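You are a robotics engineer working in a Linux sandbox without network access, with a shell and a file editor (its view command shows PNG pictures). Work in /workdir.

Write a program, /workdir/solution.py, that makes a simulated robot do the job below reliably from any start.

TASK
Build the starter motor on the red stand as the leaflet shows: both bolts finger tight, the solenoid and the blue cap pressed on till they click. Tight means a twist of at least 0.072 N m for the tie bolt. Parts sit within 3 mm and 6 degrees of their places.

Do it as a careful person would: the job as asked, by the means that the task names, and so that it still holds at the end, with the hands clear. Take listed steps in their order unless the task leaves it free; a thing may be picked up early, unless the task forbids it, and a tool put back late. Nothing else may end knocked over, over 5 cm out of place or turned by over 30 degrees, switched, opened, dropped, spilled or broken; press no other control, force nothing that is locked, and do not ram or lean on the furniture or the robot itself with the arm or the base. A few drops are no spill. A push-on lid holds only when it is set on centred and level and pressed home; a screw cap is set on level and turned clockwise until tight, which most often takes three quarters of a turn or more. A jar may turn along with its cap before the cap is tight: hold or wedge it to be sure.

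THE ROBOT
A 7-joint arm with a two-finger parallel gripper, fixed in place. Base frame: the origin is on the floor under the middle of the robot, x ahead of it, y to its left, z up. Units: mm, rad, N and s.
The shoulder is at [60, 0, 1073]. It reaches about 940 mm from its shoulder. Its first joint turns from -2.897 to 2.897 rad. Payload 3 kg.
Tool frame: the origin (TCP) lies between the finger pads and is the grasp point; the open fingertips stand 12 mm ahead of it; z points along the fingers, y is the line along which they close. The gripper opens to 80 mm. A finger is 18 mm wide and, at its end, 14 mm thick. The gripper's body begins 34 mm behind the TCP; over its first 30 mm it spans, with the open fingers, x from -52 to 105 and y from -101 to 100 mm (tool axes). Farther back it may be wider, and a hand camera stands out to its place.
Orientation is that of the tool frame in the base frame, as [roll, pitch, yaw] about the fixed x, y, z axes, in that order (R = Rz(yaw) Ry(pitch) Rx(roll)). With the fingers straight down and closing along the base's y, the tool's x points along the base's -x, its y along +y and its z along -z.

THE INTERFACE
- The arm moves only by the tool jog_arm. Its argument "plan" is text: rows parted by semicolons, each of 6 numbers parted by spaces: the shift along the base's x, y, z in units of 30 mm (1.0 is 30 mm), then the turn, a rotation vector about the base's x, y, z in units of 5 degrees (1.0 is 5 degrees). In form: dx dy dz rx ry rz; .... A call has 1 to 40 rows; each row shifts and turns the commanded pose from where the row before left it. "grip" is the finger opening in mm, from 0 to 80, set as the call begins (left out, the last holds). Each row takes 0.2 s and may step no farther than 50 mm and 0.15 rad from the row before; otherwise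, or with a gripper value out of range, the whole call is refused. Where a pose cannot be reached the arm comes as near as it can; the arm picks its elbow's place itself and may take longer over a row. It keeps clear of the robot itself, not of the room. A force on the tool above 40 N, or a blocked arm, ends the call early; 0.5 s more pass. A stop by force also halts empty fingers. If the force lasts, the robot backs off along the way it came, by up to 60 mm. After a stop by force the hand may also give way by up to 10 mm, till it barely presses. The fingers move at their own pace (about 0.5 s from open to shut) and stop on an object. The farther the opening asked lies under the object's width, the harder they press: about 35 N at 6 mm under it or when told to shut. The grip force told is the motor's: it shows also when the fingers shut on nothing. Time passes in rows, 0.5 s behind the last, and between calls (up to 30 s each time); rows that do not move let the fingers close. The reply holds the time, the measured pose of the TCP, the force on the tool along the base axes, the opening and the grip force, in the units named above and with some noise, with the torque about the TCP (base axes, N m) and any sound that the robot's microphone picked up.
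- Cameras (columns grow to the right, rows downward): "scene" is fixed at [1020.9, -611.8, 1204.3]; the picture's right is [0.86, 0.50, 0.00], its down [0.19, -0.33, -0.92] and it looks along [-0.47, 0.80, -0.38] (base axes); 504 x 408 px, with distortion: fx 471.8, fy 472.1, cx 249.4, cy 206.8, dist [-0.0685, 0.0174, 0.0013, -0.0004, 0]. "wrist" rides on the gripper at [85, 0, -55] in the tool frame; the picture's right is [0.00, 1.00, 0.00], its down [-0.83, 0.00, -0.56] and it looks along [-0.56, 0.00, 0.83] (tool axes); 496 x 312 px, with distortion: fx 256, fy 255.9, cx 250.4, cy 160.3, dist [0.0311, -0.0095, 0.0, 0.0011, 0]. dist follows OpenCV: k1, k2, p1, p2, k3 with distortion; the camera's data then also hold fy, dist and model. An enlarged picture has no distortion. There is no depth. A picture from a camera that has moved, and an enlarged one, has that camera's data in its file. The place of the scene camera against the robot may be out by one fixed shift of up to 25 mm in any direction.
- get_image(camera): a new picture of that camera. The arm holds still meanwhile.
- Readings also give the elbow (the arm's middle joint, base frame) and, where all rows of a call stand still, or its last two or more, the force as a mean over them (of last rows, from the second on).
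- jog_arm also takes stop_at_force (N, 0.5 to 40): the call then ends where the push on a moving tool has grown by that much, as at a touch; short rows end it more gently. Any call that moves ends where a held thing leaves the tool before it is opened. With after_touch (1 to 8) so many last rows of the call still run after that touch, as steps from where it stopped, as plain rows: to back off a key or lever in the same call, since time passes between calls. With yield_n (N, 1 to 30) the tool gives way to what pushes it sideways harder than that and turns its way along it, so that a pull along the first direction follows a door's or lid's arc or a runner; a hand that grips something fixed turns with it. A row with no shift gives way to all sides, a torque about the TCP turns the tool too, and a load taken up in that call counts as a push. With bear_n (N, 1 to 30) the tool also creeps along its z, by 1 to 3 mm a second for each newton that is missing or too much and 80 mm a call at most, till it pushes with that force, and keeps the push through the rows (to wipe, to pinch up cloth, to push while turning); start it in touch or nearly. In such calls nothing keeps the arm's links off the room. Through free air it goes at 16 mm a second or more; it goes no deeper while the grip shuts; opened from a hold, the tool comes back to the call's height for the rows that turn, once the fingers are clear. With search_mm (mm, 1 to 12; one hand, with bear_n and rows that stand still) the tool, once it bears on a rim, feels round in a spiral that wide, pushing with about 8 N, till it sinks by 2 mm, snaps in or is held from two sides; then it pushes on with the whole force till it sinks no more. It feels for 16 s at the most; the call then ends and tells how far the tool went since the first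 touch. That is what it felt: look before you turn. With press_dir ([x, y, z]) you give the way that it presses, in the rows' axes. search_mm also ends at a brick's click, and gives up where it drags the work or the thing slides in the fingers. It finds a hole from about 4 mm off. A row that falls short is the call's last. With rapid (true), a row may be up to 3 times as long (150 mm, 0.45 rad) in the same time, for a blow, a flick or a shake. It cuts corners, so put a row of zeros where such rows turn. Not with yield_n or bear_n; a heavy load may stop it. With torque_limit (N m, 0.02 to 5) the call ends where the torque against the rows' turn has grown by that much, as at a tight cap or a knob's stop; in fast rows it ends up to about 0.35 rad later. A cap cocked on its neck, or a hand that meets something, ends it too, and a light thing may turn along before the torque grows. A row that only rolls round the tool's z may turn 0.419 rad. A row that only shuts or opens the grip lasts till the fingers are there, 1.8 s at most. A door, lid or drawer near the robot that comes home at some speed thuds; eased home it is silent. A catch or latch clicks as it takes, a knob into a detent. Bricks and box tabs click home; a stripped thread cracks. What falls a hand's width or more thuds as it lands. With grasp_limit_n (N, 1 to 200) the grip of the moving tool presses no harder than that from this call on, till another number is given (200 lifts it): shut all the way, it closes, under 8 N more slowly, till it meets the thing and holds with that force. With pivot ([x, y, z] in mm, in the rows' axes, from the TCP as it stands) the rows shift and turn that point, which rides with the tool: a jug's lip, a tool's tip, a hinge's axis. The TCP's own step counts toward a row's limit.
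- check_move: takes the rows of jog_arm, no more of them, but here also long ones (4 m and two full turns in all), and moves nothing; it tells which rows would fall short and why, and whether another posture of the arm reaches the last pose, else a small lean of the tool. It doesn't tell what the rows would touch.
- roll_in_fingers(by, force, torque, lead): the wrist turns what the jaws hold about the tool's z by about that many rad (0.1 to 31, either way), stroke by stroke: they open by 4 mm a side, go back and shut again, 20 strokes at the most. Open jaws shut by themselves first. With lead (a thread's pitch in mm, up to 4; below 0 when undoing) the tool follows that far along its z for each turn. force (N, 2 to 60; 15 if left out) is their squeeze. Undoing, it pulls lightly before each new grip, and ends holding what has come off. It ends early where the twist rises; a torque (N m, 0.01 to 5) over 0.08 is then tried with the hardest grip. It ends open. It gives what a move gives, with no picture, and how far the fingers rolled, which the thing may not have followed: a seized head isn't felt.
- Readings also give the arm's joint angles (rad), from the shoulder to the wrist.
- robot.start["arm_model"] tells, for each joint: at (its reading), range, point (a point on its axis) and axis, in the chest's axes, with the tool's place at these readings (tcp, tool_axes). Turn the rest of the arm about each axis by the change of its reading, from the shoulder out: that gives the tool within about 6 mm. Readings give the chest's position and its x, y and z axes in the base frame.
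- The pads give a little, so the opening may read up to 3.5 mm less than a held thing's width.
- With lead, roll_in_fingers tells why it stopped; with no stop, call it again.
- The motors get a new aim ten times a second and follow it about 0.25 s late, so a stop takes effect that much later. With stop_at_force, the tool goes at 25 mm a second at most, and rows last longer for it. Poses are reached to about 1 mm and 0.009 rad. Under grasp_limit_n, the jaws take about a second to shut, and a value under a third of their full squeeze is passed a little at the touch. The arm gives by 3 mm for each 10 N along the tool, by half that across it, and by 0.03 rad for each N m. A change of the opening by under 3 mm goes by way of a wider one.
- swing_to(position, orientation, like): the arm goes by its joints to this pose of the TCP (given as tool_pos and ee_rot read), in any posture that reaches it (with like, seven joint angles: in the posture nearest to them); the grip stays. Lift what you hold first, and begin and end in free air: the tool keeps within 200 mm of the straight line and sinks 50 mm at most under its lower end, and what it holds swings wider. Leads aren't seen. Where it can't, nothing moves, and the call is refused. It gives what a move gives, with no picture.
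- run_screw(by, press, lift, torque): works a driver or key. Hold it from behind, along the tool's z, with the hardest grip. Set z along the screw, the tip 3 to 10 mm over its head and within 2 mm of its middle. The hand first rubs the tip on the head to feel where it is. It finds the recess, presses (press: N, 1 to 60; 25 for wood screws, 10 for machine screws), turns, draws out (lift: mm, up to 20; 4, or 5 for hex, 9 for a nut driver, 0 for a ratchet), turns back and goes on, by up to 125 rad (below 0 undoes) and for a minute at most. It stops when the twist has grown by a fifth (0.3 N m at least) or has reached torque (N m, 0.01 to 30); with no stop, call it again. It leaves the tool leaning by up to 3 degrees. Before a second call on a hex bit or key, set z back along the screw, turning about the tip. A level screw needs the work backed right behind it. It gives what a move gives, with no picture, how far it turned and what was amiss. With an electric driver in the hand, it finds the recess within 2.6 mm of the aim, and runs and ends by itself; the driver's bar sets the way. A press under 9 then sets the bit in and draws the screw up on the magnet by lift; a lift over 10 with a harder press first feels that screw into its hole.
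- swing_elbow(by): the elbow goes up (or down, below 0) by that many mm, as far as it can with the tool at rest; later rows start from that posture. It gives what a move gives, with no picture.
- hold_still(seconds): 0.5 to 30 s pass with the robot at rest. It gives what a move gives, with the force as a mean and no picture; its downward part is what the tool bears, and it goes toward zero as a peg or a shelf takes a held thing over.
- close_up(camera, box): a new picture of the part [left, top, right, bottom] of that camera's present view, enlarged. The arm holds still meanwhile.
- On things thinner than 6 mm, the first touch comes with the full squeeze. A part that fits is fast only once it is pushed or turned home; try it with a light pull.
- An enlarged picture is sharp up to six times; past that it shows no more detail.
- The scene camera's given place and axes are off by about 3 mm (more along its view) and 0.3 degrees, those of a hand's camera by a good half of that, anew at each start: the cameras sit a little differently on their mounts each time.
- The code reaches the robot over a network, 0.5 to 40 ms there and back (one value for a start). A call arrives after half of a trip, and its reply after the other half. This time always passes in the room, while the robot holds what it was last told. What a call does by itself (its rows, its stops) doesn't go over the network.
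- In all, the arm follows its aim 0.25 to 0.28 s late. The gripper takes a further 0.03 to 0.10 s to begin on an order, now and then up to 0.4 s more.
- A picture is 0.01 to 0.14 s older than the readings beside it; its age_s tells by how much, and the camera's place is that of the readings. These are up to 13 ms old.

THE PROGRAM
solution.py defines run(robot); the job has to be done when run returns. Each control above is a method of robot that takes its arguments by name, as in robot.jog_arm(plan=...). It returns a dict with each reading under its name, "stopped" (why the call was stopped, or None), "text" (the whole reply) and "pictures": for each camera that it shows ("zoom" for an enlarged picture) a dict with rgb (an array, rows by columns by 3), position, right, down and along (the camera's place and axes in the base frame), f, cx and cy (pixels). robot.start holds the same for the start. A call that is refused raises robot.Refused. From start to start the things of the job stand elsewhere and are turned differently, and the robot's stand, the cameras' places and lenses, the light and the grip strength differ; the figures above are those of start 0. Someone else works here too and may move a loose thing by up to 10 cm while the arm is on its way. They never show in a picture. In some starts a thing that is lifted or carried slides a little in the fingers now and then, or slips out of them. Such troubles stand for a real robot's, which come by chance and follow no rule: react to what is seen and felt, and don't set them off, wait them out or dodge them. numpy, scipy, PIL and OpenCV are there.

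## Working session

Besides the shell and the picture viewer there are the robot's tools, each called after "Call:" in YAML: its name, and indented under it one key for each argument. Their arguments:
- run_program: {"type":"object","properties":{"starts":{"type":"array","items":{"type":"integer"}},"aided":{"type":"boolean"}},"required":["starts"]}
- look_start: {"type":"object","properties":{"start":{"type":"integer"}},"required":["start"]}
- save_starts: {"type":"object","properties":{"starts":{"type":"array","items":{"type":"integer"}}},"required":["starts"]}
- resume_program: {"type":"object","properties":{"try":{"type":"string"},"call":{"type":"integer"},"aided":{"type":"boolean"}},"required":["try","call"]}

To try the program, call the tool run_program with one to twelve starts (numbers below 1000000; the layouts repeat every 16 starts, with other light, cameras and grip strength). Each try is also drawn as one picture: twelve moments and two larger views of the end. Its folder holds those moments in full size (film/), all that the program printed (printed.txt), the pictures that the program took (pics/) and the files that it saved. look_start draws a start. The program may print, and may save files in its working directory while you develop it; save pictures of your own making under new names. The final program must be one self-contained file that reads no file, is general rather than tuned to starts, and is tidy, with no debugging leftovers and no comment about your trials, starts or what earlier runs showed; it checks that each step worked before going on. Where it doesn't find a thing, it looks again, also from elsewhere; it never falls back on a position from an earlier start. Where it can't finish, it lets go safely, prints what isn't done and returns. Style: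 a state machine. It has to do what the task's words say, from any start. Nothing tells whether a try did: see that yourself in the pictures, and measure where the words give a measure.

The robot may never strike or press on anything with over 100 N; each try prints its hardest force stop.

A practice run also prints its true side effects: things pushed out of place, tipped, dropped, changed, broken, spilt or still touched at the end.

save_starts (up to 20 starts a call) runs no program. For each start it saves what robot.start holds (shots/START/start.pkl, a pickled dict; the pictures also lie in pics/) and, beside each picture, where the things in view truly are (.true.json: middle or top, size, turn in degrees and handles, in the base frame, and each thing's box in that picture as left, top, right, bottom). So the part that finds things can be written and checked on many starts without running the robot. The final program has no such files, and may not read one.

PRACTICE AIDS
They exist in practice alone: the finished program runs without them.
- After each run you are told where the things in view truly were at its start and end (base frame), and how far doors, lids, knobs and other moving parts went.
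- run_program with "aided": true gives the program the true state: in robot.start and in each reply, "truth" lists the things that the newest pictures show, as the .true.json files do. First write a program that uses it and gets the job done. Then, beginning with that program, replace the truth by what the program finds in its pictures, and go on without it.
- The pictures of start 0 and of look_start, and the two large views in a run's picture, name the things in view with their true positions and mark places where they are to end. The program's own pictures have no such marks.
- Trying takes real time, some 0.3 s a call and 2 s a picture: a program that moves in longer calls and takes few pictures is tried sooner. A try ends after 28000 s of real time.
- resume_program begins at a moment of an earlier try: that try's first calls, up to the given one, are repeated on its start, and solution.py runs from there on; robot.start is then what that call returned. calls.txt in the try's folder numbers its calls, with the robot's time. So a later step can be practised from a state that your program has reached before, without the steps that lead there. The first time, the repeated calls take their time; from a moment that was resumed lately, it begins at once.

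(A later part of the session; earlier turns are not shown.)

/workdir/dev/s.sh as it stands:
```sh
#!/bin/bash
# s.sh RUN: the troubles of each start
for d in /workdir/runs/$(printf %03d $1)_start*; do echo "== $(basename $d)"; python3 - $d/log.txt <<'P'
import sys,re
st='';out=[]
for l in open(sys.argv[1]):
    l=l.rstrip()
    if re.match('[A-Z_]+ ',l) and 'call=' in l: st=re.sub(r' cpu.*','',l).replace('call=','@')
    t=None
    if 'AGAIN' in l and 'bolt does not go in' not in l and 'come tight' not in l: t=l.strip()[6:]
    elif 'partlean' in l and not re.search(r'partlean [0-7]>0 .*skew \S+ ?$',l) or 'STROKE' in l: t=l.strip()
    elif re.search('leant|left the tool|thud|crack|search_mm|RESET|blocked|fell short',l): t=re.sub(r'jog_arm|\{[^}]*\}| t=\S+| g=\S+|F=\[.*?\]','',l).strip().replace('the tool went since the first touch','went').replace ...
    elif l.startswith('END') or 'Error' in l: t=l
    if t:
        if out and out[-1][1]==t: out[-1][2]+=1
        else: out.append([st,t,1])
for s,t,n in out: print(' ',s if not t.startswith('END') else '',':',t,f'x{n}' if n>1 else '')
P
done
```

Call:
run_program:
  starts: [188,189,190,191,192,193,194,195,196,197,198,199]

```text
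start 188: the program ran to its end; ended at 1719 s after 649 calls; force stops 0; side effects: none; picture: runs/048_start188/film.png
truly, at the start (base frame, mm): pinion drive middle [481.0, 272.0, 770.0], turned 5.0 degrees; planet carrier middle [486.0, 76.0, 772.0], turned -154.0 degrees; planet gear middle [772.0, 150.0, 746.0], turned 122.0 degrees; planet gear middle [570.0, 64.0, 746.0], turned 105.0 degrees; planet gear middle [760.0, 301.0, 746.0], turned 32.0 degrees; ring gear middle [458.0, -107.0, 762.0], turned -117.0 degrees; bearing disc middle [685.0, -266.0, 746.0], turned 154.0 degrees; rewound armature middle [694.0, 220.0, 822.0], turned -90.0 degrees; field yoke middle [687.0, -361.0, 774.0], turned -171.0 degrees; brush ring middle [718.0, -449.0, 748.0], turned 152.0 degrees; rear bracket middle [530.0, -244.0, 754.0], turned -168.0 degrees; solenoid core middle [526.0, -370.0, 768.0], turned -138.0 degrees; return spring middle [658.0, 157.0, 802.0], turned -83.0 degrees; tie bolt middle [696.0, 165.0, 818.0], turned -90.0 degrees; tie bolt middle [696.0, 117.0, 818.0], turned -90.0 degrees; solenoid can middle [759.0, -82.0, 781.0], turned 84.0 degrees
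truly, at the end (base frame, mm): ring gear middle [630.0, -65.0, 834.0], turned -147.0 degrees; field yoke middle [630.0, -65.0, 886.0], turned -141.0 degrees; rear bracket middle [630.0, -65.0, 934.0], turned -90.0 degrees; tie bolt middle [593.0, -65.0, 875.0], turned -107.0 degrees; tie bolt middle [667.0, -65.0, 875.0], turned -149.0 degrees; solenoid can middle [630.0, -121.0, 853.0], turned -90.0 degrees; dust cap middle [630.0, -65.0, 946.0], turned 54.0 degrees; leaflet middle [913.0, -156.0, 873.0], turned -89.0 degrees
The starter motor is built.

start 189: the program ran to its end; ended at 1511 s after 588 calls; force stops 0; side effects: none; picture: runs/048_start189/film.png
truly, at the start (base frame, mm): pinion drive middle [541.0, 453.0, 770.0], turned -157.0 degrees; planet carrier middle [488.0, 325.0, 778.0], turned 92.0 degrees; planet gear middle [311.0, 755.0, 746.0], turned 70.0 degrees; planet gear middle [171.0, 437.0, 746.0], turned -108.0 degrees; planet gear middle [420.0, 245.0, 746.0], turned -174.0 degrees; ring gear middle [239.0, 378.0, 762.0], turned 77.0 degrees; bearing disc middle [542.0, 118.0, 746.0], turned 57.0 degrees; rewound armature middle [264.0, 646.0, 822.0], turned -45.0 degrees; field yoke middle [389.0, 525.0, 774.0], turned -65.0 degrees; brush ring middle [782.0, 135.0, 748.0], turned 149.0 degrees; rear bracket middle [637.0, 233.0, 754.0], turned -116.0 degrees; solenoid core middle [497.0, 231.0, 768.0], turned 156.0 degrees; return spring middle [297.0, 532.0, 802.0], turned -61.0 degrees; tie bolt middle [305.0, 608.0, 818.0], turned -45.0 degrees; tie bolt middle [339.0, 574.0, 818.0], turned -45.0 degrees; solenoid can middle [766.0, 254.0, 781.0], turned 64.0 degrees
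truly, at the end (base frame, mm): ring gear middle [421.0, 399.0, 834.0], turned 31.0 degrees; field yoke middle [421.0, 400.0, 886.0], turned -20.0 degrees; rear bracket middle [421.0, 400.0, 934.0], turned -45.0 degrees; tie bolt middle [395.0, 373.0, 875.0], turned -29.0 degrees; tie bolt middle [447.0, 426.0, 875.0], turned -48.0 degrees; solenoid can middle [460.0, 360.0, 853.0], turned 135.0 degrees; dust cap middle [421.0, 400.0, 945.0], turned -48.0 degrees; leaflet middle [719.0, 554.0, 873.0], turned -50.0 degrees
The starter motor is built.

start 190: the program ran to its end; ended at 1940 s after 701 calls; force stops 0; side effects: none; picture: runs/048_start190/film.png
truly, at the start (base frame, mm): pinion drive middle [503.0, 213.0, 770.0], turned -41.0 degrees; planet carrier middle [514.0, 117.0, 772.0], turned -121.0 degrees; planet gear middle [564.0, 206.0, 746.0], turned 60.0 degrees; planet gear middle [536.0, 277.0, 746.0], turned 28.0 degrees; ring gear middle [467.0, -317.0, 762.0], turned 143.0 degrees; bearing disc middle [427.0, -224.0, 746.0], turned -119.0 degrees; rewound armature middle [694.0, 370.0, 822.0], turned -90.0 degrees; field yoke middle [681.0, -175.0, 774.0], turned 47.0 degrees; brush ring middle [769.0, 52.0, 748.0], turned -48.0 degrees; rear bracket middle [525.0, -158.0, 754.0], turned -165.0 degrees; solenoid core middle [468.0, -10.0, 768.0], turned 11.0 degrees; return spring middle [647.0, 290.0, 802.0], turned -111.0 degrees; tie bolt middle [696.0, 314.0, 818.0], turned -90.0 degrees; tie bolt middle [696.0, 266.0, 818.0], turned -90.0 degrees; solenoid can middle [775.0, -145.0, 781.0], turned 10.0 degrees; dust cap middle [710.0, -344.0, 747.0], turned 59.0 degrees
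truly, at the end (base frame, mm): ring gear middle [629.0, 85.0, 834.0], turned -126.0 degrees; field yoke middle [630.0, 85.0, 886.0], turned 77.0 degrees; rear bracket middle [630.0, 85.0, 934.0], turned -90.0 degrees; tie bolt middle [593.0, 85.0, 875.0], turned -72.0 degrees; tie bolt middle [667.0, 85.0, 875.0], turned -96.0 degrees; solenoid can middle [630.0, 29.0, 853.0], turned 90.0 degrees; dust cap middle [630.0, 85.0, 946.0], turned 105.0 degrees; leaflet middle [953.0, 16.0, 873.0], turned -96.0 degrees
The starter motor is built.

start 191: the program ran to its end; ended at 1502 s after 542 calls; force stops 0; side effects: none; picture: runs/048_start191/film.png
truly, at the start (base frame, mm): pinion drive middle [825.0, 156.0, 770.0], turned -158.0 degrees; planet carrier middle [558.0, 32.0, 772.0], turned -12.0 degrees; planet gear middle [568.0, 165.0, 746.0], turned -144.0 degrees; planet gear middle [797.0, 96.0, 746.0], turned 174.0 degrees; ring gear middle [523.0, -157.0, 762.0], turned 119.0 degrees; bearing disc middle [766.0, -188.0, 746.0], turned 168.0 degrees; rewound armature middle [744.0, 320.0, 822.0], turned -90.0 degrees; field yoke middle [663.0, 131.0, 774.0], turned -152.0 degrees; brush ring middle [801.0, -15.0, 748.0], turned -169.0 degrees; rear bracket middle [674.0, -204.0, 754.0], turned 166.0 degrees; solenoid core middle [798.0, -328.0, 768.0], turned 89.0 degrees; return spring middle [715.0, 252.0, 802.0], turned -76.0 degrees; tie bolt middle [745.0, 265.0, 818.0], turned -90.0 degrees; tie bolt middle [745.0, 217.0, 818.0], turned -90.0 degrees; solenoid can middle [638.0, -392.0, 781.0], turned 98.0 degrees; dust cap middle [869.0, -259.0, 747.0], turned 59.0 degrees
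truly, at the end (base frame, mm): ring gear middle [680.0, 35.0, 835.0], turned 179.0 degrees; field yoke middle [680.0, 34.0, 886.0], turned 179.0 degrees; rear bracket middle [680.0, 35.0, 935.0], turned 92.0 degrees; solenoid core middle [798.0, -328.0, 768.0], turned 89.0 degrees; return spring middle [715.0, 252.0, 802.0], turned -76.0 degrees; tie bolt middle [717.0, 35.0, 875.0], turned 142.0 degrees; tie bolt middle [807.0, 95.0, 745.0], turned 115.0 degrees; solenoid can middle [638.0, -392.0, 781.0], turned 98.0 degrees; dust cap middle [869.0, -259.0, 747.0], turned 59.0 degrees; leaflet middle [979.0, 20.0, 873.0], turned -90.0 degrees; tool box lid middle [999.0, 445.0, 907.0], turned to -0.0 degrees (shut 0.0, open 105.0)
truly, parts that move: tool box lid turns from 0 (shut) to 105 (open) degrees: -0 at the start, -0 to -0 on the way, -0 at the end
Stopped at the tie bolt: the hand cannot get at the part.
Not done: tie bolt, solenoid core, return spring, solenoid can, blue cap

start 192: the program ran to its end; ended at 1784 s after 671 calls; force stops 1, the hardest at 40 N; side effects: none; picture: runs/048_start192/film.png
truly, at the start (base frame, mm): pinion drive middle [521.0, 564.0, 770.0], turned 33.0 degrees; planet carrier middle [702.0, 354.0, 772.0], turned 89.0 degrees; planet gear middle [311.0, 397.0, 746.0], turned -3.0 degrees; planet gear middle [369.0, 411.0, 746.0], turned -31.0 degrees; planet gear middle [597.0, 437.0, 746.0], turned 140.0 degrees; ring gear middle [549.0, 135.0, 762.0], turned -98.0 degrees; bearing disc middle [843.0, 70.0, 746.0], turned 44.0 degrees; rewound armature middle [441.0, 540.0, 822.0], turned -45.0 degrees; field yoke middle [927.0, -75.0, 774.0], turned -42.0 degrees; brush ring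 middle [774.0, -116.0, 748.0], turned -85.0 degrees; rear bracket middle [660.0, -25.0, 754.0], turned 113.0 degrees; solenoid core middle [571.0, -1.0, 768.0], turned 48.0 degrees; return spring middle [449.0, 456.0, 802.0], turned -57.0 degrees; tie bolt middle [482.0, 502.0, 818.0], turned -45.0 degrees; tie bolt middle [516.0, 468.0, 818.0], turned -45.0 degrees; solenoid can middle [709.0, 171.0, 781.0], turned -82.0 degrees
truly, at the end (base frame, mm): ring gear middle [597.0, 294.0, 834.0], turned -68.0 degrees; field yoke middle [598.0, 294.0, 886.0], turned 78.0 degrees; rear bracket middle [597.0, 294.0, 934.0], turned 135.0 degrees; tie bolt middle [571.0, 267.0, 875.0], turned -84.0 degrees; tie bolt middle [624.0, 320.0, 875.0], turned -49.0 degrees; solenoid can middle [637.0, 254.0, 853.0], turned -46.0 degrees; dust cap middle [597.0, 293.0, 946.0], turned 94.0 degrees; leaflet middle [868.0, 400.0, 873.0], turned -44.0 degrees
The starter motor is built.

start 193: the program ran to its end; ended at 1776 s after 657 calls; force stops 1, the hardest at 40 N; side effects: none; picture: runs/048_start193/film.png
truly, at the start (base frame, mm): pinion drive middle [506.0, 253.0, 770.0], turned 87.0 degrees; planet carrier middle [625.0, 257.0, 772.0], turned 17.0 degrees; planet gear middle [590.0, 323.0, 746.0], turned -98.0 degrees; planet gear middle [521.0, 71.0, 746.0], turned 21.0 degrees; planet gear middle [508.0, 187.0, 746.0], turned -126.0 degrees; ring gear middle [815.0, -189.0, 762.0], turned -11.0 degrees; bearing disc middle [777.0, -50.0, 746.0], turned 155.0 degrees; rewound armature middle [744.0, 370.0, 822.0], turned -90.0 degrees; field yoke middle [674.0, -83.0, 774.0], turned -163.0 degrees; brush ring middle [502.0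, -115.0, 748.0], turned 74.0 degrees; rear bracket middle [794.0, 160.0, 754.0], turned -131.0 degrees; solenoid core middle [581.0, -35.0, 768.0], turned -176.0 degrees; return spring middle [679.0, 278.0, 802.0], turned -103.0 degrees; tie bolt middle [746.0, 314.0, 818.0], turned -90.0 degrees; tie bolt middle [746.0, 266.0, 818.0], turned -90.0 degrees; solenoid can middle [543.0, -314.0, 781.0], turned 89.0 degrees
truly, at the end (base frame, mm): ring gear middle [680.0, 85.0, 834.0], turned 34.0 degrees; field yoke middle [680.0, 84.0, 886.0], turned 125.0 degrees; rear bracket middle [680.0, 85.0, 934.0], turned -91.0 degrees; tie bolt middle [643.0, 85.0, 875.0], turned -83.0 degrees; tie bolt middle [717.0, 85.0, 875.0], turned -93.0 degrees; solenoid can middle [680.0, 29.0, 853.0], turned 90.0 degrees; dust cap middle [680.0, 85.0, 945.0], turned -93.0 degrees; leaflet middle [968.0, 62.0, 873.0], turned -90.0 degrees
The starter motor is built.

start 194: the program ran to its end; ended at 1781 s after 652 calls; force stops 0; side effects: none; picture: runs/048_start194/film.png
truly, at the start (base frame, mm): pinion drive middle [318.0, 823.0, 770.0], turned 123.0 degrees; planet carrier middle [321.0, 536.0, 772.0], turned -86.0 degrees; planet gear middle [183.0, 550.0, 746.0], turned -83.0 degrees; planet gear middle [421.0, 622.0, 746.0], turned 137.0 degrees; ring gear middle [745.0, 205.0, 762.0], turned -45.0 degrees; bearing disc middle [559.0, 244.0, 746.0], turned -137.0 degrees; rewound armature middle [300.0, 752.0, 822.0], turned -45.0 degrees; field yoke middle [501.0, 653.0, 774.0], turned 109.0 degrees; brush ring middle [722.0, 481.0, 748.0], turned -54.0 degrees; rear bracket middle [594.0, 328.0, 754.0], turned -133.0 degrees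; solenoid core middle [562.0, 558.0, 768.0], turned -165.0 degrees; return spring middle [339.0, 654.0, 802.0], turned -41.0 degrees; tie bolt middle [340.0, 714.0, 818.0], turned -45.0 degrees; tie bolt middle [374.0, 680.0, 818.0], turned -45.0 degrees; solenoid can middle [686.0, 270.0, 781.0], turned -129.0 degrees; dust cap middle [641.0, 493.0, 747.0], turned 20.0 degrees
truly, at the end (base frame, mm): ring gear middle [456.0, 505.0, 834.0], turned 30.0 degrees; field yoke middle [456.0, 505.0, 886.0], turned 168.0 degrees; rear bracket middle [456.0, 505.0, 934.0], turned -45.0 degrees; tie bolt middle [430.0, 479.0, 875.0], turned -92.0 degrees; tie bolt middle [482.0, 532.0, 875.0], turned -38.0 degrees; solenoid can middle [496.0, 466.0, 853.0], turned -45.0 degrees; dust cap middle [456.0, 505.0, 946.0], turned -40.0 degrees; leaflet middle [725.0, 715.0, 873.0], turned -43.0 degrees
The starter motor is built.

start 195: the program ran to its end; ended at 2157 s after 794 calls; force stops 0; side effects: none; picture: runs/048_start195/film.png
truly, at the start (base frame, mm): pinion drive middle [481.0, 631.0, 770.0], turned 116.0 degrees; planet carrier middle [353.0, 402.0, 772.0], turned 96.0 degrees; planet gear middle [344.0, 480.0, 746.0], turned -13.0 degrees; planet gear middle [238.0, 531.0, 746.0], turned 47.0 degrees; ring gear middle [459.0, 328.0, 762.0], turned 19.0 degrees; bearing disc middle [787.0, 332.0, 746.0], turned 79.0 degrees; rewound armature middle [335.0, 717.0, 822.0], turned -45.0 degrees; field yoke middle [705.0, 411.0, 774.0], turned 107.0 degrees; brush ring middle [723.0, 36.0, 748.0], turned 132.0 degrees; rear bracket middle [585.0, 573.0, 754.0], turned -86.0 degrees; solenoid core middle [563.0, 309.0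, 768.0], turned -146.0 degrees; return spring middle [368.0, 642.0, 802.0], turned -33.0 degrees; tie bolt middle [376.0, 679.0, 818.0], turned -45.0 degrees; tie bolt middle [410.0, 645.0, 818.0], turned -45.0 degrees; solenoid can middle [688.0, 152.0, 781.0], turned 114.0 degrees; dust cap middle [629.0, 287.0, 747.0], turned 90.0 degrees
truly, at the end (base frame, mm): ring gear middle [491.0, 471.0, 834.0], turned 63.0 degrees; field yoke middle [491.0, 470.0, 886.0], turned 92.0 degrees; rear bracket middle [491.0, 471.0, 934.0], turned -45.0 degrees; tie bolt middle [465.0, 444.0, 875.0], turned -4.0 degrees; tie bolt middle [518.0, 496.0, 875.0], turned -74.0 degrees; solenoid can middle [531.0, 431.0, 853.0], turned 135.0 degrees; dust cap middle [491.0, 471.0, 945.0], turned 152.0 degrees; leaflet middle [749.0, 684.0, 873.0], turned -41.0 degrees
The starter motor is built.

start 196: the program ran to its end; ended at 1475 s after 586 calls; force stops 0; side effects: none; picture: runs/048_start196/film.png
truly, at the start (base frame, mm): pinion drive middle [279.0, 438.0, 770.0], turned 33.0 degrees; planet carrier middle [109.0, 668.0, 772.0], turned -124.0 degrees; planet gear middle [192.0, 336.0, 746.0], turned 162.0 degrees; planet gear middle [457.0, 586.0, 746.0], turned 75.0 degrees; planet gear middle [242.0, 394.0, 746.0], turned 163.0 degrees; ring gear middle [555.0, 389.0, 762.0], turned 144.0 degrees; bearing disc middle [485.0, 235.0, 746.0], turned 152.0 degrees; rewound armature middle [229.0, 682.0, 822.0], turned -45.0 degrees; field yoke middle [519.0, 477.0, 774.0], turned -45.0 degrees; brush ring middle [626.0, 46.0, 748.0], turned 52.0 degrees; rear bracket middle [320.0, 257.0, 754.0], turned -49.0 degrees; solenoid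 core middle [522.0, 309.0, 768.0], turned 20.0 degrees; return spring middle [255.0, 595.0, 802.0], turned -68.0 degrees; tie bolt middle [270.0, 643.0, 818.0], turned -45.0 degrees; tie bolt middle [303.0, 610.0, 818.0], turned -45.0 degrees; solenoid can middle [516.0, 112.0, 781.0], turned -178.0 degrees
truly, at the end (base frame, mm): ring gear middle [385.0, 435.0, 834.0], turned 99.0 degrees; field yoke middle [384.0, 434.0, 886.0], turned -44.0 degrees; rear bracket middle [385.0, 435.0, 934.0], turned -45.0 degrees; tie bolt middle [359.0, 409.0, 875.0], turned -21.0 degrees; tie bolt middle [412.0, 461.0, 875.0], turned -36.0 degrees; solenoid can middle [425.0, 395.0, 853.0], turned 135.0 degrees; dust cap middle [385.0, 435.0, 946.0], turned 19.0 degrees; leaflet middle [652.0, 616.0, 873.0], turned -48.0 degrees
The starter motor is built.

start 197: the program ran to its end; ended at 3683 s after 1201 calls; force stops 0; side effects: none; picture: runs/048_start197/film.png
truly, at the start (base frame, mm): pinion drive middle [492.0, 548.0, 770.0], turned -24.0 degrees; planet carrier middle [424.0, 611.0, 772.0], turned -52.0 degrees; planet gear middle [201.0, 415.0, 746.0], turned 132.0 degrees; planet gear middle [205.0, 520.0, 746.0], turned -41.0 degrees; planet gear middle [348.0, 730.0, 746.0], turned 37.0 degrees; ring gear middle [296.0, 314.0, 762.0], turned 138.0 degrees; bearing disc middle [540.0, 34.0, 746.0], turned 113.0 degrees; rewound armature middle [264.0, 646.0, 822.0], turned -45.0 degrees; field yoke middle [810.0, 342.0, 774.0], turned -63.0 degrees; brush ring middle [786.0, 146.0, 748.0], turned -16.0 degrees; rear bracket middle [551.0, 271.0, 754.0], turned 137.0 degrees; solenoid core middle [418.0, 244.0, 768.0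], turned 153.0 degrees; return spring middle [287.0, 530.0, 802.0], turned -34.0 degrees; tie bolt middle [305.0, 608.0, 818.0], turned -45.0 degrees; tie bolt middle [339.0, 574.0, 818.0], turned -45.0 degrees; solenoid can middle [656.0, 43.0, 781.0], turned 100.0 degrees
truly, at the end (base frame, mm): ring gear middle [421.0, 399.0, 834.0], turned 135.0 degrees; field yoke middle [421.0, 399.0, 886.0], turned 26.0 degrees; rear bracket middle [421.0, 399.0, 934.0], turned 134.0 degrees; tie bolt middle [447.0, 426.0, 875.0], turned -36.0 degrees; tie bolt middle [395.0, 373.0, 875.0], turned 24.0 degrees; solenoid can middle [460.0, 360.0, 853.0], turned 135.0 degrees; dust cap middle [421.0, 399.0, 946.0], turned 83.0 degrees; leaflet middle [666.0, 595.0, 873.0], turned -48.0 degrees
The starter motor is built.

start 198: the program ran to its end; ended at 1471 s after 567 calls; force stops 0; side effects: none; picture: runs/048_start198/film.png
truly, at the start (base frame, mm): pinion drive middle [629.0, 257.0, 770.0], turned 146.0 degrees; planet carrier middle [651.0, -197.0, 772.0], turned -148.0 degrees; planet gear middle [569.0, 251.0, 746.0], turned -93.0 degrees; planet gear middle [553.0, -157.0, 746.0], turned 93.0 degrees; planet gear middle [834.0, -20.0, 746.0], turned -6.0 degrees; ring gear middle [511.0, -397.0, 762.0], turned 23.0 degrees; bearing disc middle [696.0, -530.0, 746.0], turned 164.0 degrees; rewound armature middle [744.0, 220.0, 822.0], turned -90.0 degrees; field yoke middle [767.0, -227.0, 774.0], turned 38.0 degrees; brush ring middle [707.0, -361.0, 748.0], turned -149.0 degrees; rear bracket middle [823.0, -436.0, 754.0], turned 166.0 degrees; solenoid core middle [559.0, -216.0, 768.0], turned 17.0 degrees; return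 spring middle [705.0, 120.0, 802.0], turned -82.0 degrees; tie bolt middle [746.0, 165.0, 818.0], turned -90.0 degrees; tie bolt middle [746.0, 117.0, 818.0], turned -90.0 degrees; solenoid can middle [610.0, -522.0, 781.0], turned 53.0 degrees
truly, at the end (base frame, mm): ring gear middle [680.0, -65.0, 834.0], turned 98.0 degrees; field yoke middle [680.0, -65.0, 886.0], turned 98.0 degrees; rear bracket middle [680.0, -65.0, 934.0], turned -91.0 degrees; tie bolt middle [643.0, -65.0, 875.0], turned -105.0 degrees; tie bolt middle [717.0, -65.0, 875.0], turned -90.0 degrees; solenoid can middle [680.0, -121.0, 853.0], turned 90.0 degrees; dust cap middle [680.0, -65.0, 945.0], turned -89.0 degrees; leaflet middle [981.0, -105.0, 873.0], turned -83.0 degrees
The starter motor is built.

start 199: the program ran to its end; ended at 1588 s after 613 calls; force stops 0; side effects: none; picture: runs/048_start199/film.png
truly, at the start (base frame, mm): pinion drive middle [182.0, 517.0, 770.0], turned -2.0 degrees; planet carrier middle [413.0, 752.0, 772.0], turned 170.0 degrees; planet gear middle [168.0, 611.0, 746.0], turned 85.0 degrees; planet gear middle [556.0, 629.0, 746.0], turned 163.0 degrees; planet gear middle [337.0, 599.0, 746.0], turned -46.0 degrees; ring gear middle [537.0, 334.0, 762.0], turned 3.0 degrees; bearing disc middle [649.0, 256.0, 746.0], turned -95.0 degrees; rewound armature middle [264.0, 788.0, 822.0], turned -45.0 degrees; field yoke middle [398.0, 409.0, 774.0], turned 38.0 degrees; brush ring middle [288.0, 555.0, 748.0], turned -137.0 degrees; rear bracket middle [604.0, 151.0, 754.0], turned -119.0 degrees; solenoid core middle [793.0, 238.0, 768.0], turned 65.0 degrees; return spring middle [293.0, 716.0, 802.0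], turned -40.0 degrees; tie bolt middle [305.0, 750.0, 818.0], turned -45.0 degrees; tie bolt middle [339.0, 716.0, 818.0], turned -45.0 degrees; solenoid can middle [677.0, 438.0, 781.0], turned -170.0 degrees
truly, at the end (base frame, mm): ring gear middle [421.0, 540.0, 834.0], turned 63.0 degrees; field yoke middle [421.0, 541.0, 886.0], turned 38.0 degrees; rear bracket middle [421.0, 540.0, 934.0], turned -45.0 degrees; tie bolt middle [395.0, 515.0, 875.0], turned -79.0 degrees; tie bolt middle [447.0, 567.0, 875.0], turned -47.0 degrees; solenoid can middle [460.0, 501.0, 853.0], turned -45.0 degrees; dust cap middle [421.0, 540.0, 945.0], turned -133.0 degrees; leaflet middle [643.0, 742.0, 873.0], turned -45.0 degrees
The starter motor is built.
```

```bash
cd /workdir; dev/s.sh 48 | cut -c1-200
```

```text
== 048_start188
  APPROACH planet gear @174 : the part was not where it had been seen 
  LOSE planet gear @181 : the part was lost 
  APPROACH ring gear @240 : solenoid can cost 27.0 tilt 0 lean 0>0 partlean 0>0 w44 z49 open 58.0 skew 0,0 PARK 
   : END left=0 call=649 cpu=212 real=1521 
== 048_start189
   : END left=0 call=588 cpu=169 real=1566 
== 048_start190
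  APPROACH planet carrier @108 : the part was not where it had been seen 
  LOSE planet carrier @113 : the part was lost 
  APPROACH planet carrier @139 : planet carrier cost 13.9 tilt 40 lean 31>40 partlean 71>0 w42 z52 open 56.0 skew 0,0 
  APPROACH planet gear @213 : armature cost 29.0 tilt 0 lean 1>0 partlean 1>0 w24 z90 open 38.0 skew 0,0 PARK 
  INSERT return spring @628 : #635  4  p=[632.6, 25.5, 860.6]  w=10.6 went: [2.7, -1.8, -12.8] | stopped in row 4: SANK; RESET 
  INSERT return spring @628 : #639  4  p=[629.2, 24.3, 860.2]  w=10.6 went: [-3.5, -2.0, -0.2] | stopped in row 4: SANK; RESET 
  INSERT return spring @628 : the part would not go in 
  INSERT return spring @641 : #646  4  p=[629.4, 24.7, 860.0]  w=10.6 went: [-2.6, -2.7, 0.2] | stopped in row 4: SANK; RESET 
  INSERT return spring @641 : the part would not go in 
   : END left=0 call=701 cpu=261 real=1917 
== 048_start191
  APPROACH ring gear @200 : brush ring cost 37.1 tilt 0 lean 0>0 partlean 0>0 w47 z18 open 61.0 skew 0,0 PARK 
  CARRY brush ring @315 : #316  25  p=[574.4, 24.9, 870.2]  w=0.1 stopped in row 15: the held thing left the tool; RESET 
  LOSE brush ring @316 : the part was lost 
  APPROACH rear bracket @358 : the part was not where it had been seen 
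  LOSE rear bracket @363 : the part was lost 
  CARRY tie bolt @420 : #421  29  p=[768.1, 35.3, 1051.4]  w=0.0 heard: thud | stopped in row 25: the held thing left the tool; RESET 
  LOSE tie bolt @421 : the part was lost 
  RAKE tie bolt @495 : STROKE tie bolt cost 43.6 drags True lean 31 by [ 10. -17.] 
  LOSE tie bolt @500 : the part was lost 
  APPROACH tie bolt @512 : tie bolt cost 116.2 tilt 109 lean 30>30 partlean 88>88 w15 z142 open 41 skew 0,0 PARK 
  APPROACH tie bolt @512 : #516  26  p=[857.8, 167.6, 836.3]  w=40.9 the wrist leant on something, up to 44 N | hardest press of base, trunk or arm so far: 43 N | stops so far: 1 | stopped in row 1 
  DRAW_BACK tie bolt @516 : the arm met something on its way 
  APPROACH tie bolt @520 : tie bolt cost 114.2 tilt 108 lean 30>30 partlean 88>88 w15 z142 open 41 skew 0,0 PARK 
  APPROACH tie bolt @520 : #524  26  p=[854.5, 170.6, 833.5]  w=41.1 the wrist leant on something, up to 46 N | hardest press of base, trunk or arm so far: 45 N | stops so far: 2 | stopped in row 1 
  DRAW_BACK tie bolt @524 : the arm met something on its way 
  DRAW_BACK tie bolt @524 : #525  9  p=[855.2, 167.3, 872.8]  w=41.1 the wrist leant on something, up to 12 N | hardest press of base, trunk or arm so far: 45 N | stops so far: 2 
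  RAKE tie bolt @525 : STROKE tie bolt cost 42.9 drags True lean 30 by [ 13. -15.] 
  LOSE tie bolt @531 : the part was lost 
   : END left=5 call=542 cpu=388 real=1663 
== 048_start192
  APPROACH pinion drive @75 : the part was not where it had been seen 
  LOSE pinion drive @81 : the part was lost 
  INSERT tie bolt @432 : #439  4  p=[575.1, 268.1, 1087.3]  w=9.3 went: [2.2, 1.3, -0.7] 
  INSERT tie bolt @432 : the part would not go in 
  TIGHTEN tie bolt @480 : #484 roll_in_fingers 1  p=[623.4, 319.9, 952.9]  w=16.5 stops so far: 1, the hardest at 40 N | stopped: the force on the tool passed its limit at 40 N (the readings are f 
   : END left=0 call=671 cpu=222 real=1780 
== 048_start193
  INSERT tie bolt @346 : #352  20  p=[715.8, 84.1, 959.3]  w=9.2 stops so far: 1, the hardest at 40 N | stopped in row 15: the force on the tool passed its limit at 40 N (the readings are from af 
  CARRY blue cap @558 : #559  33  p=[607.6, 73.2, 976.0]  w=0.0 heard: thud | stops so far: 1, the hardest at 40 N | stopped in row 30: the held thing left the tool; RESET 
  LOSE blue cap @559 : the part was lost 
  APPROACH blue cap @583 : blue cap cost 57.7 tilt 155 lean 25>80 partlean 180>75 w27 z-2 open 41.0 skew 0,0 PARK 
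  LOSE blue cap @596 : the part was lost 
  APPROACH blue cap @607 : blue cap cost 64.6 tilt 120 lean 60>30 partlean 180>90 w27 z-8 open 41.0 skew 0,0 PARK 
  LOSE blue cap @620 : the part was lost 
  APPROACH blue cap @630 : blue cap cost 31.7 tilt 75 lean 18>75 partlean 90>0 w27 z21 open 41.0 skew 0,0 
   : END left=0 call=657 cpu=254 real=1750 
== 048_start194
  CARRY planet gear @127 : #128  21  p=[446.8, 517.5, 880.9]  w=0.0 heard: thud | stopped in row 21: the held thing left the tool; RESET 
  LOSE planet gear @128 : the part was lost 
  CARRY brush ring @335 : #336  28  p=[637.3, 428.0, 800.0]  w=0.0 stopped in row 9: the held thing left the tool; RESET 
  LOSE brush ring @336 : the part was lost 
   : END left=0 call=652 cpu=239 real=1624 
== 048_start195
  APPROACH planet gear @142 : the part was not where it had been seen 
  CARRY bearing disc @219 : #220  28  p=[583.0, 405.7, 898.4]  w=0.0 stopped in row 23: the held thing left the tool; RESET 
  LOSE bearing disc @220 : the part was lost 
  CARRY bearing disc @249 : #250  25  p=[598.6, 390.5, 893.4]  w=0.0 stopped in row 11: the held thing left the tool; RESET 
  LOSE bearing disc @250 : the part was lost 
  INSERT armature @291 : #297  4  p=[490.0, 471.8, 951.2]  w=23.5 went: [-1.7, 2.3, -0.7] 
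  INSERT armature @291 : the part would not go in 
  INSERT armature @299 : #307  4  p=[490.0, 471.2, 950.8]  w=23.5 went: [-0.4, 1.9, -0.4] 
  INSERT armature @299 : the part would not go in 
  INSERT armature @309 : #317  4  p=[493.2, 470.7, 950.7]  w=23.5 went: [2.7, 1.0, -0.4] 
  INSERT armature @309 : the part would not go in 
  INSERT armature @319 : #326  4  p=[490.5, 471.7, 950.4]  w=23.5 went: [-0.4, 2.7, -0.5] 
  INSERT armature @319 : the part would not go in 
  LOSE bearing disc @341 : the part was lost x2
  APPROACH armature @402 : armature cost 12.4 tilt 60 lean 31>60 partlean 91>0 w42 z52 open 56.0 skew 0,0 
  CARRY armature @409 : #410  30  p=[401.8, 388.4, 899.5]  w=0.0 stopped in row 15: the held thing left the tool; RESET 
  LOSE armature @410 : the part was lost 
  APPROACH armature @432 : armature cost 18.8 tilt 65 lean 27>65 partlean 90>0 w42 z51 open 56.0 skew 0,0 
  INSERT tie bolt @577 : #585  4  p=[463.4, 446.9, 1007.6]  w=8.9 went: [-2.2, 1.5, -80.1] 
  APPROACH return spring @684 : the part was not where it had been seen 
  LOSE return spring @691 : the part was lost 
   : END left=0 call=794 cpu=318 real=2048 
== 048_start196
   : END left=0 call=586 cpu=170 real=1508 
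== 048_start197
  CARRY pinion drive @93 : #94  19  p=[459.7, 476.2, 895.8]  w=0.0 stopped in row 13: the held thing left the tool; RESET 
  LOSE pinion drive @94 : the part was lost 
  CARRY pinion drive @124 : #125  22  p=[440.6, 440.3, 900.1]  w=0.0 stopped in row 18: the held thing left the tool; RESET 
  LOSE pinion drive @125 : the part was lost 
  APPROACH pinion drive @300 : pinion drive cost 40.6 tilt 120 lean 23>30 partlean 143>90 w38 z16 open 52.0 skew 0,0 PARK 
  LOSE pinion drive @315 : the part was lost 
  APPROACH pinion drive @325 : pinion drive cost 28.7 tilt 70 lean 22>70 partlean 90>0 w24 z65 open 38.0 skew 0,0 
  APPROACH planet gear @416 : armature cost 28.9 tilt 0 lean 0>0 partlean 0>0 w24 z90 open 38.0 skew 0,0 PARK 
  INSERT armature @515 : #523  4  p=[418.3, 402.0, 953.0]  w=23.7 went: [-2.1, 1.6, -0.7] 
  INSERT armature @515 : the part would not go in 
  INSERT armature @525 : #533  4  p=[418.2, 400.9, 952.8]  w=23.4 went: [-1.7, 0.7, -0.4] 
  INSERT armature @525 : the part would not go in 
  INSERT armature @535 : #543  4  p=[421.3, 401.2, 952.5]  w=23.4 went: [1.4, 1.9, -0.5] 
  INSERT armature @535 : the part would not go in 
  INSERT armature @545 : #553  4  p=[418.7, 401.3, 952.3]  w=23.4 went: [-1.6, 1.1, -0.3] 
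  INSERT armature @545 : the part would not go in 
  LOSE armature @569 : the part was lost 
  APPROACH armature @741 : armature cost 25.8 tilt 70 lean 23>70 partlean 91>0 w42 z51 open 56.0 skew 0,0 
  CARRY tie bolt @839 : #840  29  p=[451.9, 430.6, 1098.2]  w=0.0 heard: thud, thud | stopped in row 29: the held thing left the tool; RESET 
  LOSE tie bolt @840 : the part was lost 
  APPROACH tie bolt @906 : tie bolt cost 96.8 tilt 59 lean 30>30 partlean 89>89 w6 z41 open 32 skew 0,0 PARK 
  LOSE tie bolt @918 : the part was lost 
  APPROACH tie bolt @929 : tie bolt cost 53.1 tilt 110 lean 21>21 partlean 89>89 w5 z69 open 19.0 skew 0,0 PARK 
  LOSE tie bolt @945 : the part was lost 
  APPROACH tie bolt @955 : tie bolt cost 29.1 tilt 70 lean 19>70 partlean 89>0 w10 z151 open 24.0 skew 0,0 
  LOSE tie bolt @978 : the part was lost 
   : END left=0 call=1201 cpu=813 real=3070 
== 048_start198
  INSERT planet gear @178 : #183  4  p=[673.6, -77.1, 856.0]  w=16.3 went: [0.5, -0.1, -9.3] | stopped in row 4: SANK; RESET 
   : END left=0 call=567 cpu=161 real=1421 
== 048_start199
  APPROACH brush ring @290 : the part was not where it had been seen 
  LOSE brush ring @295 : the part was lost 
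   : END left=0 call=613 cpu=190 real=1554 
```

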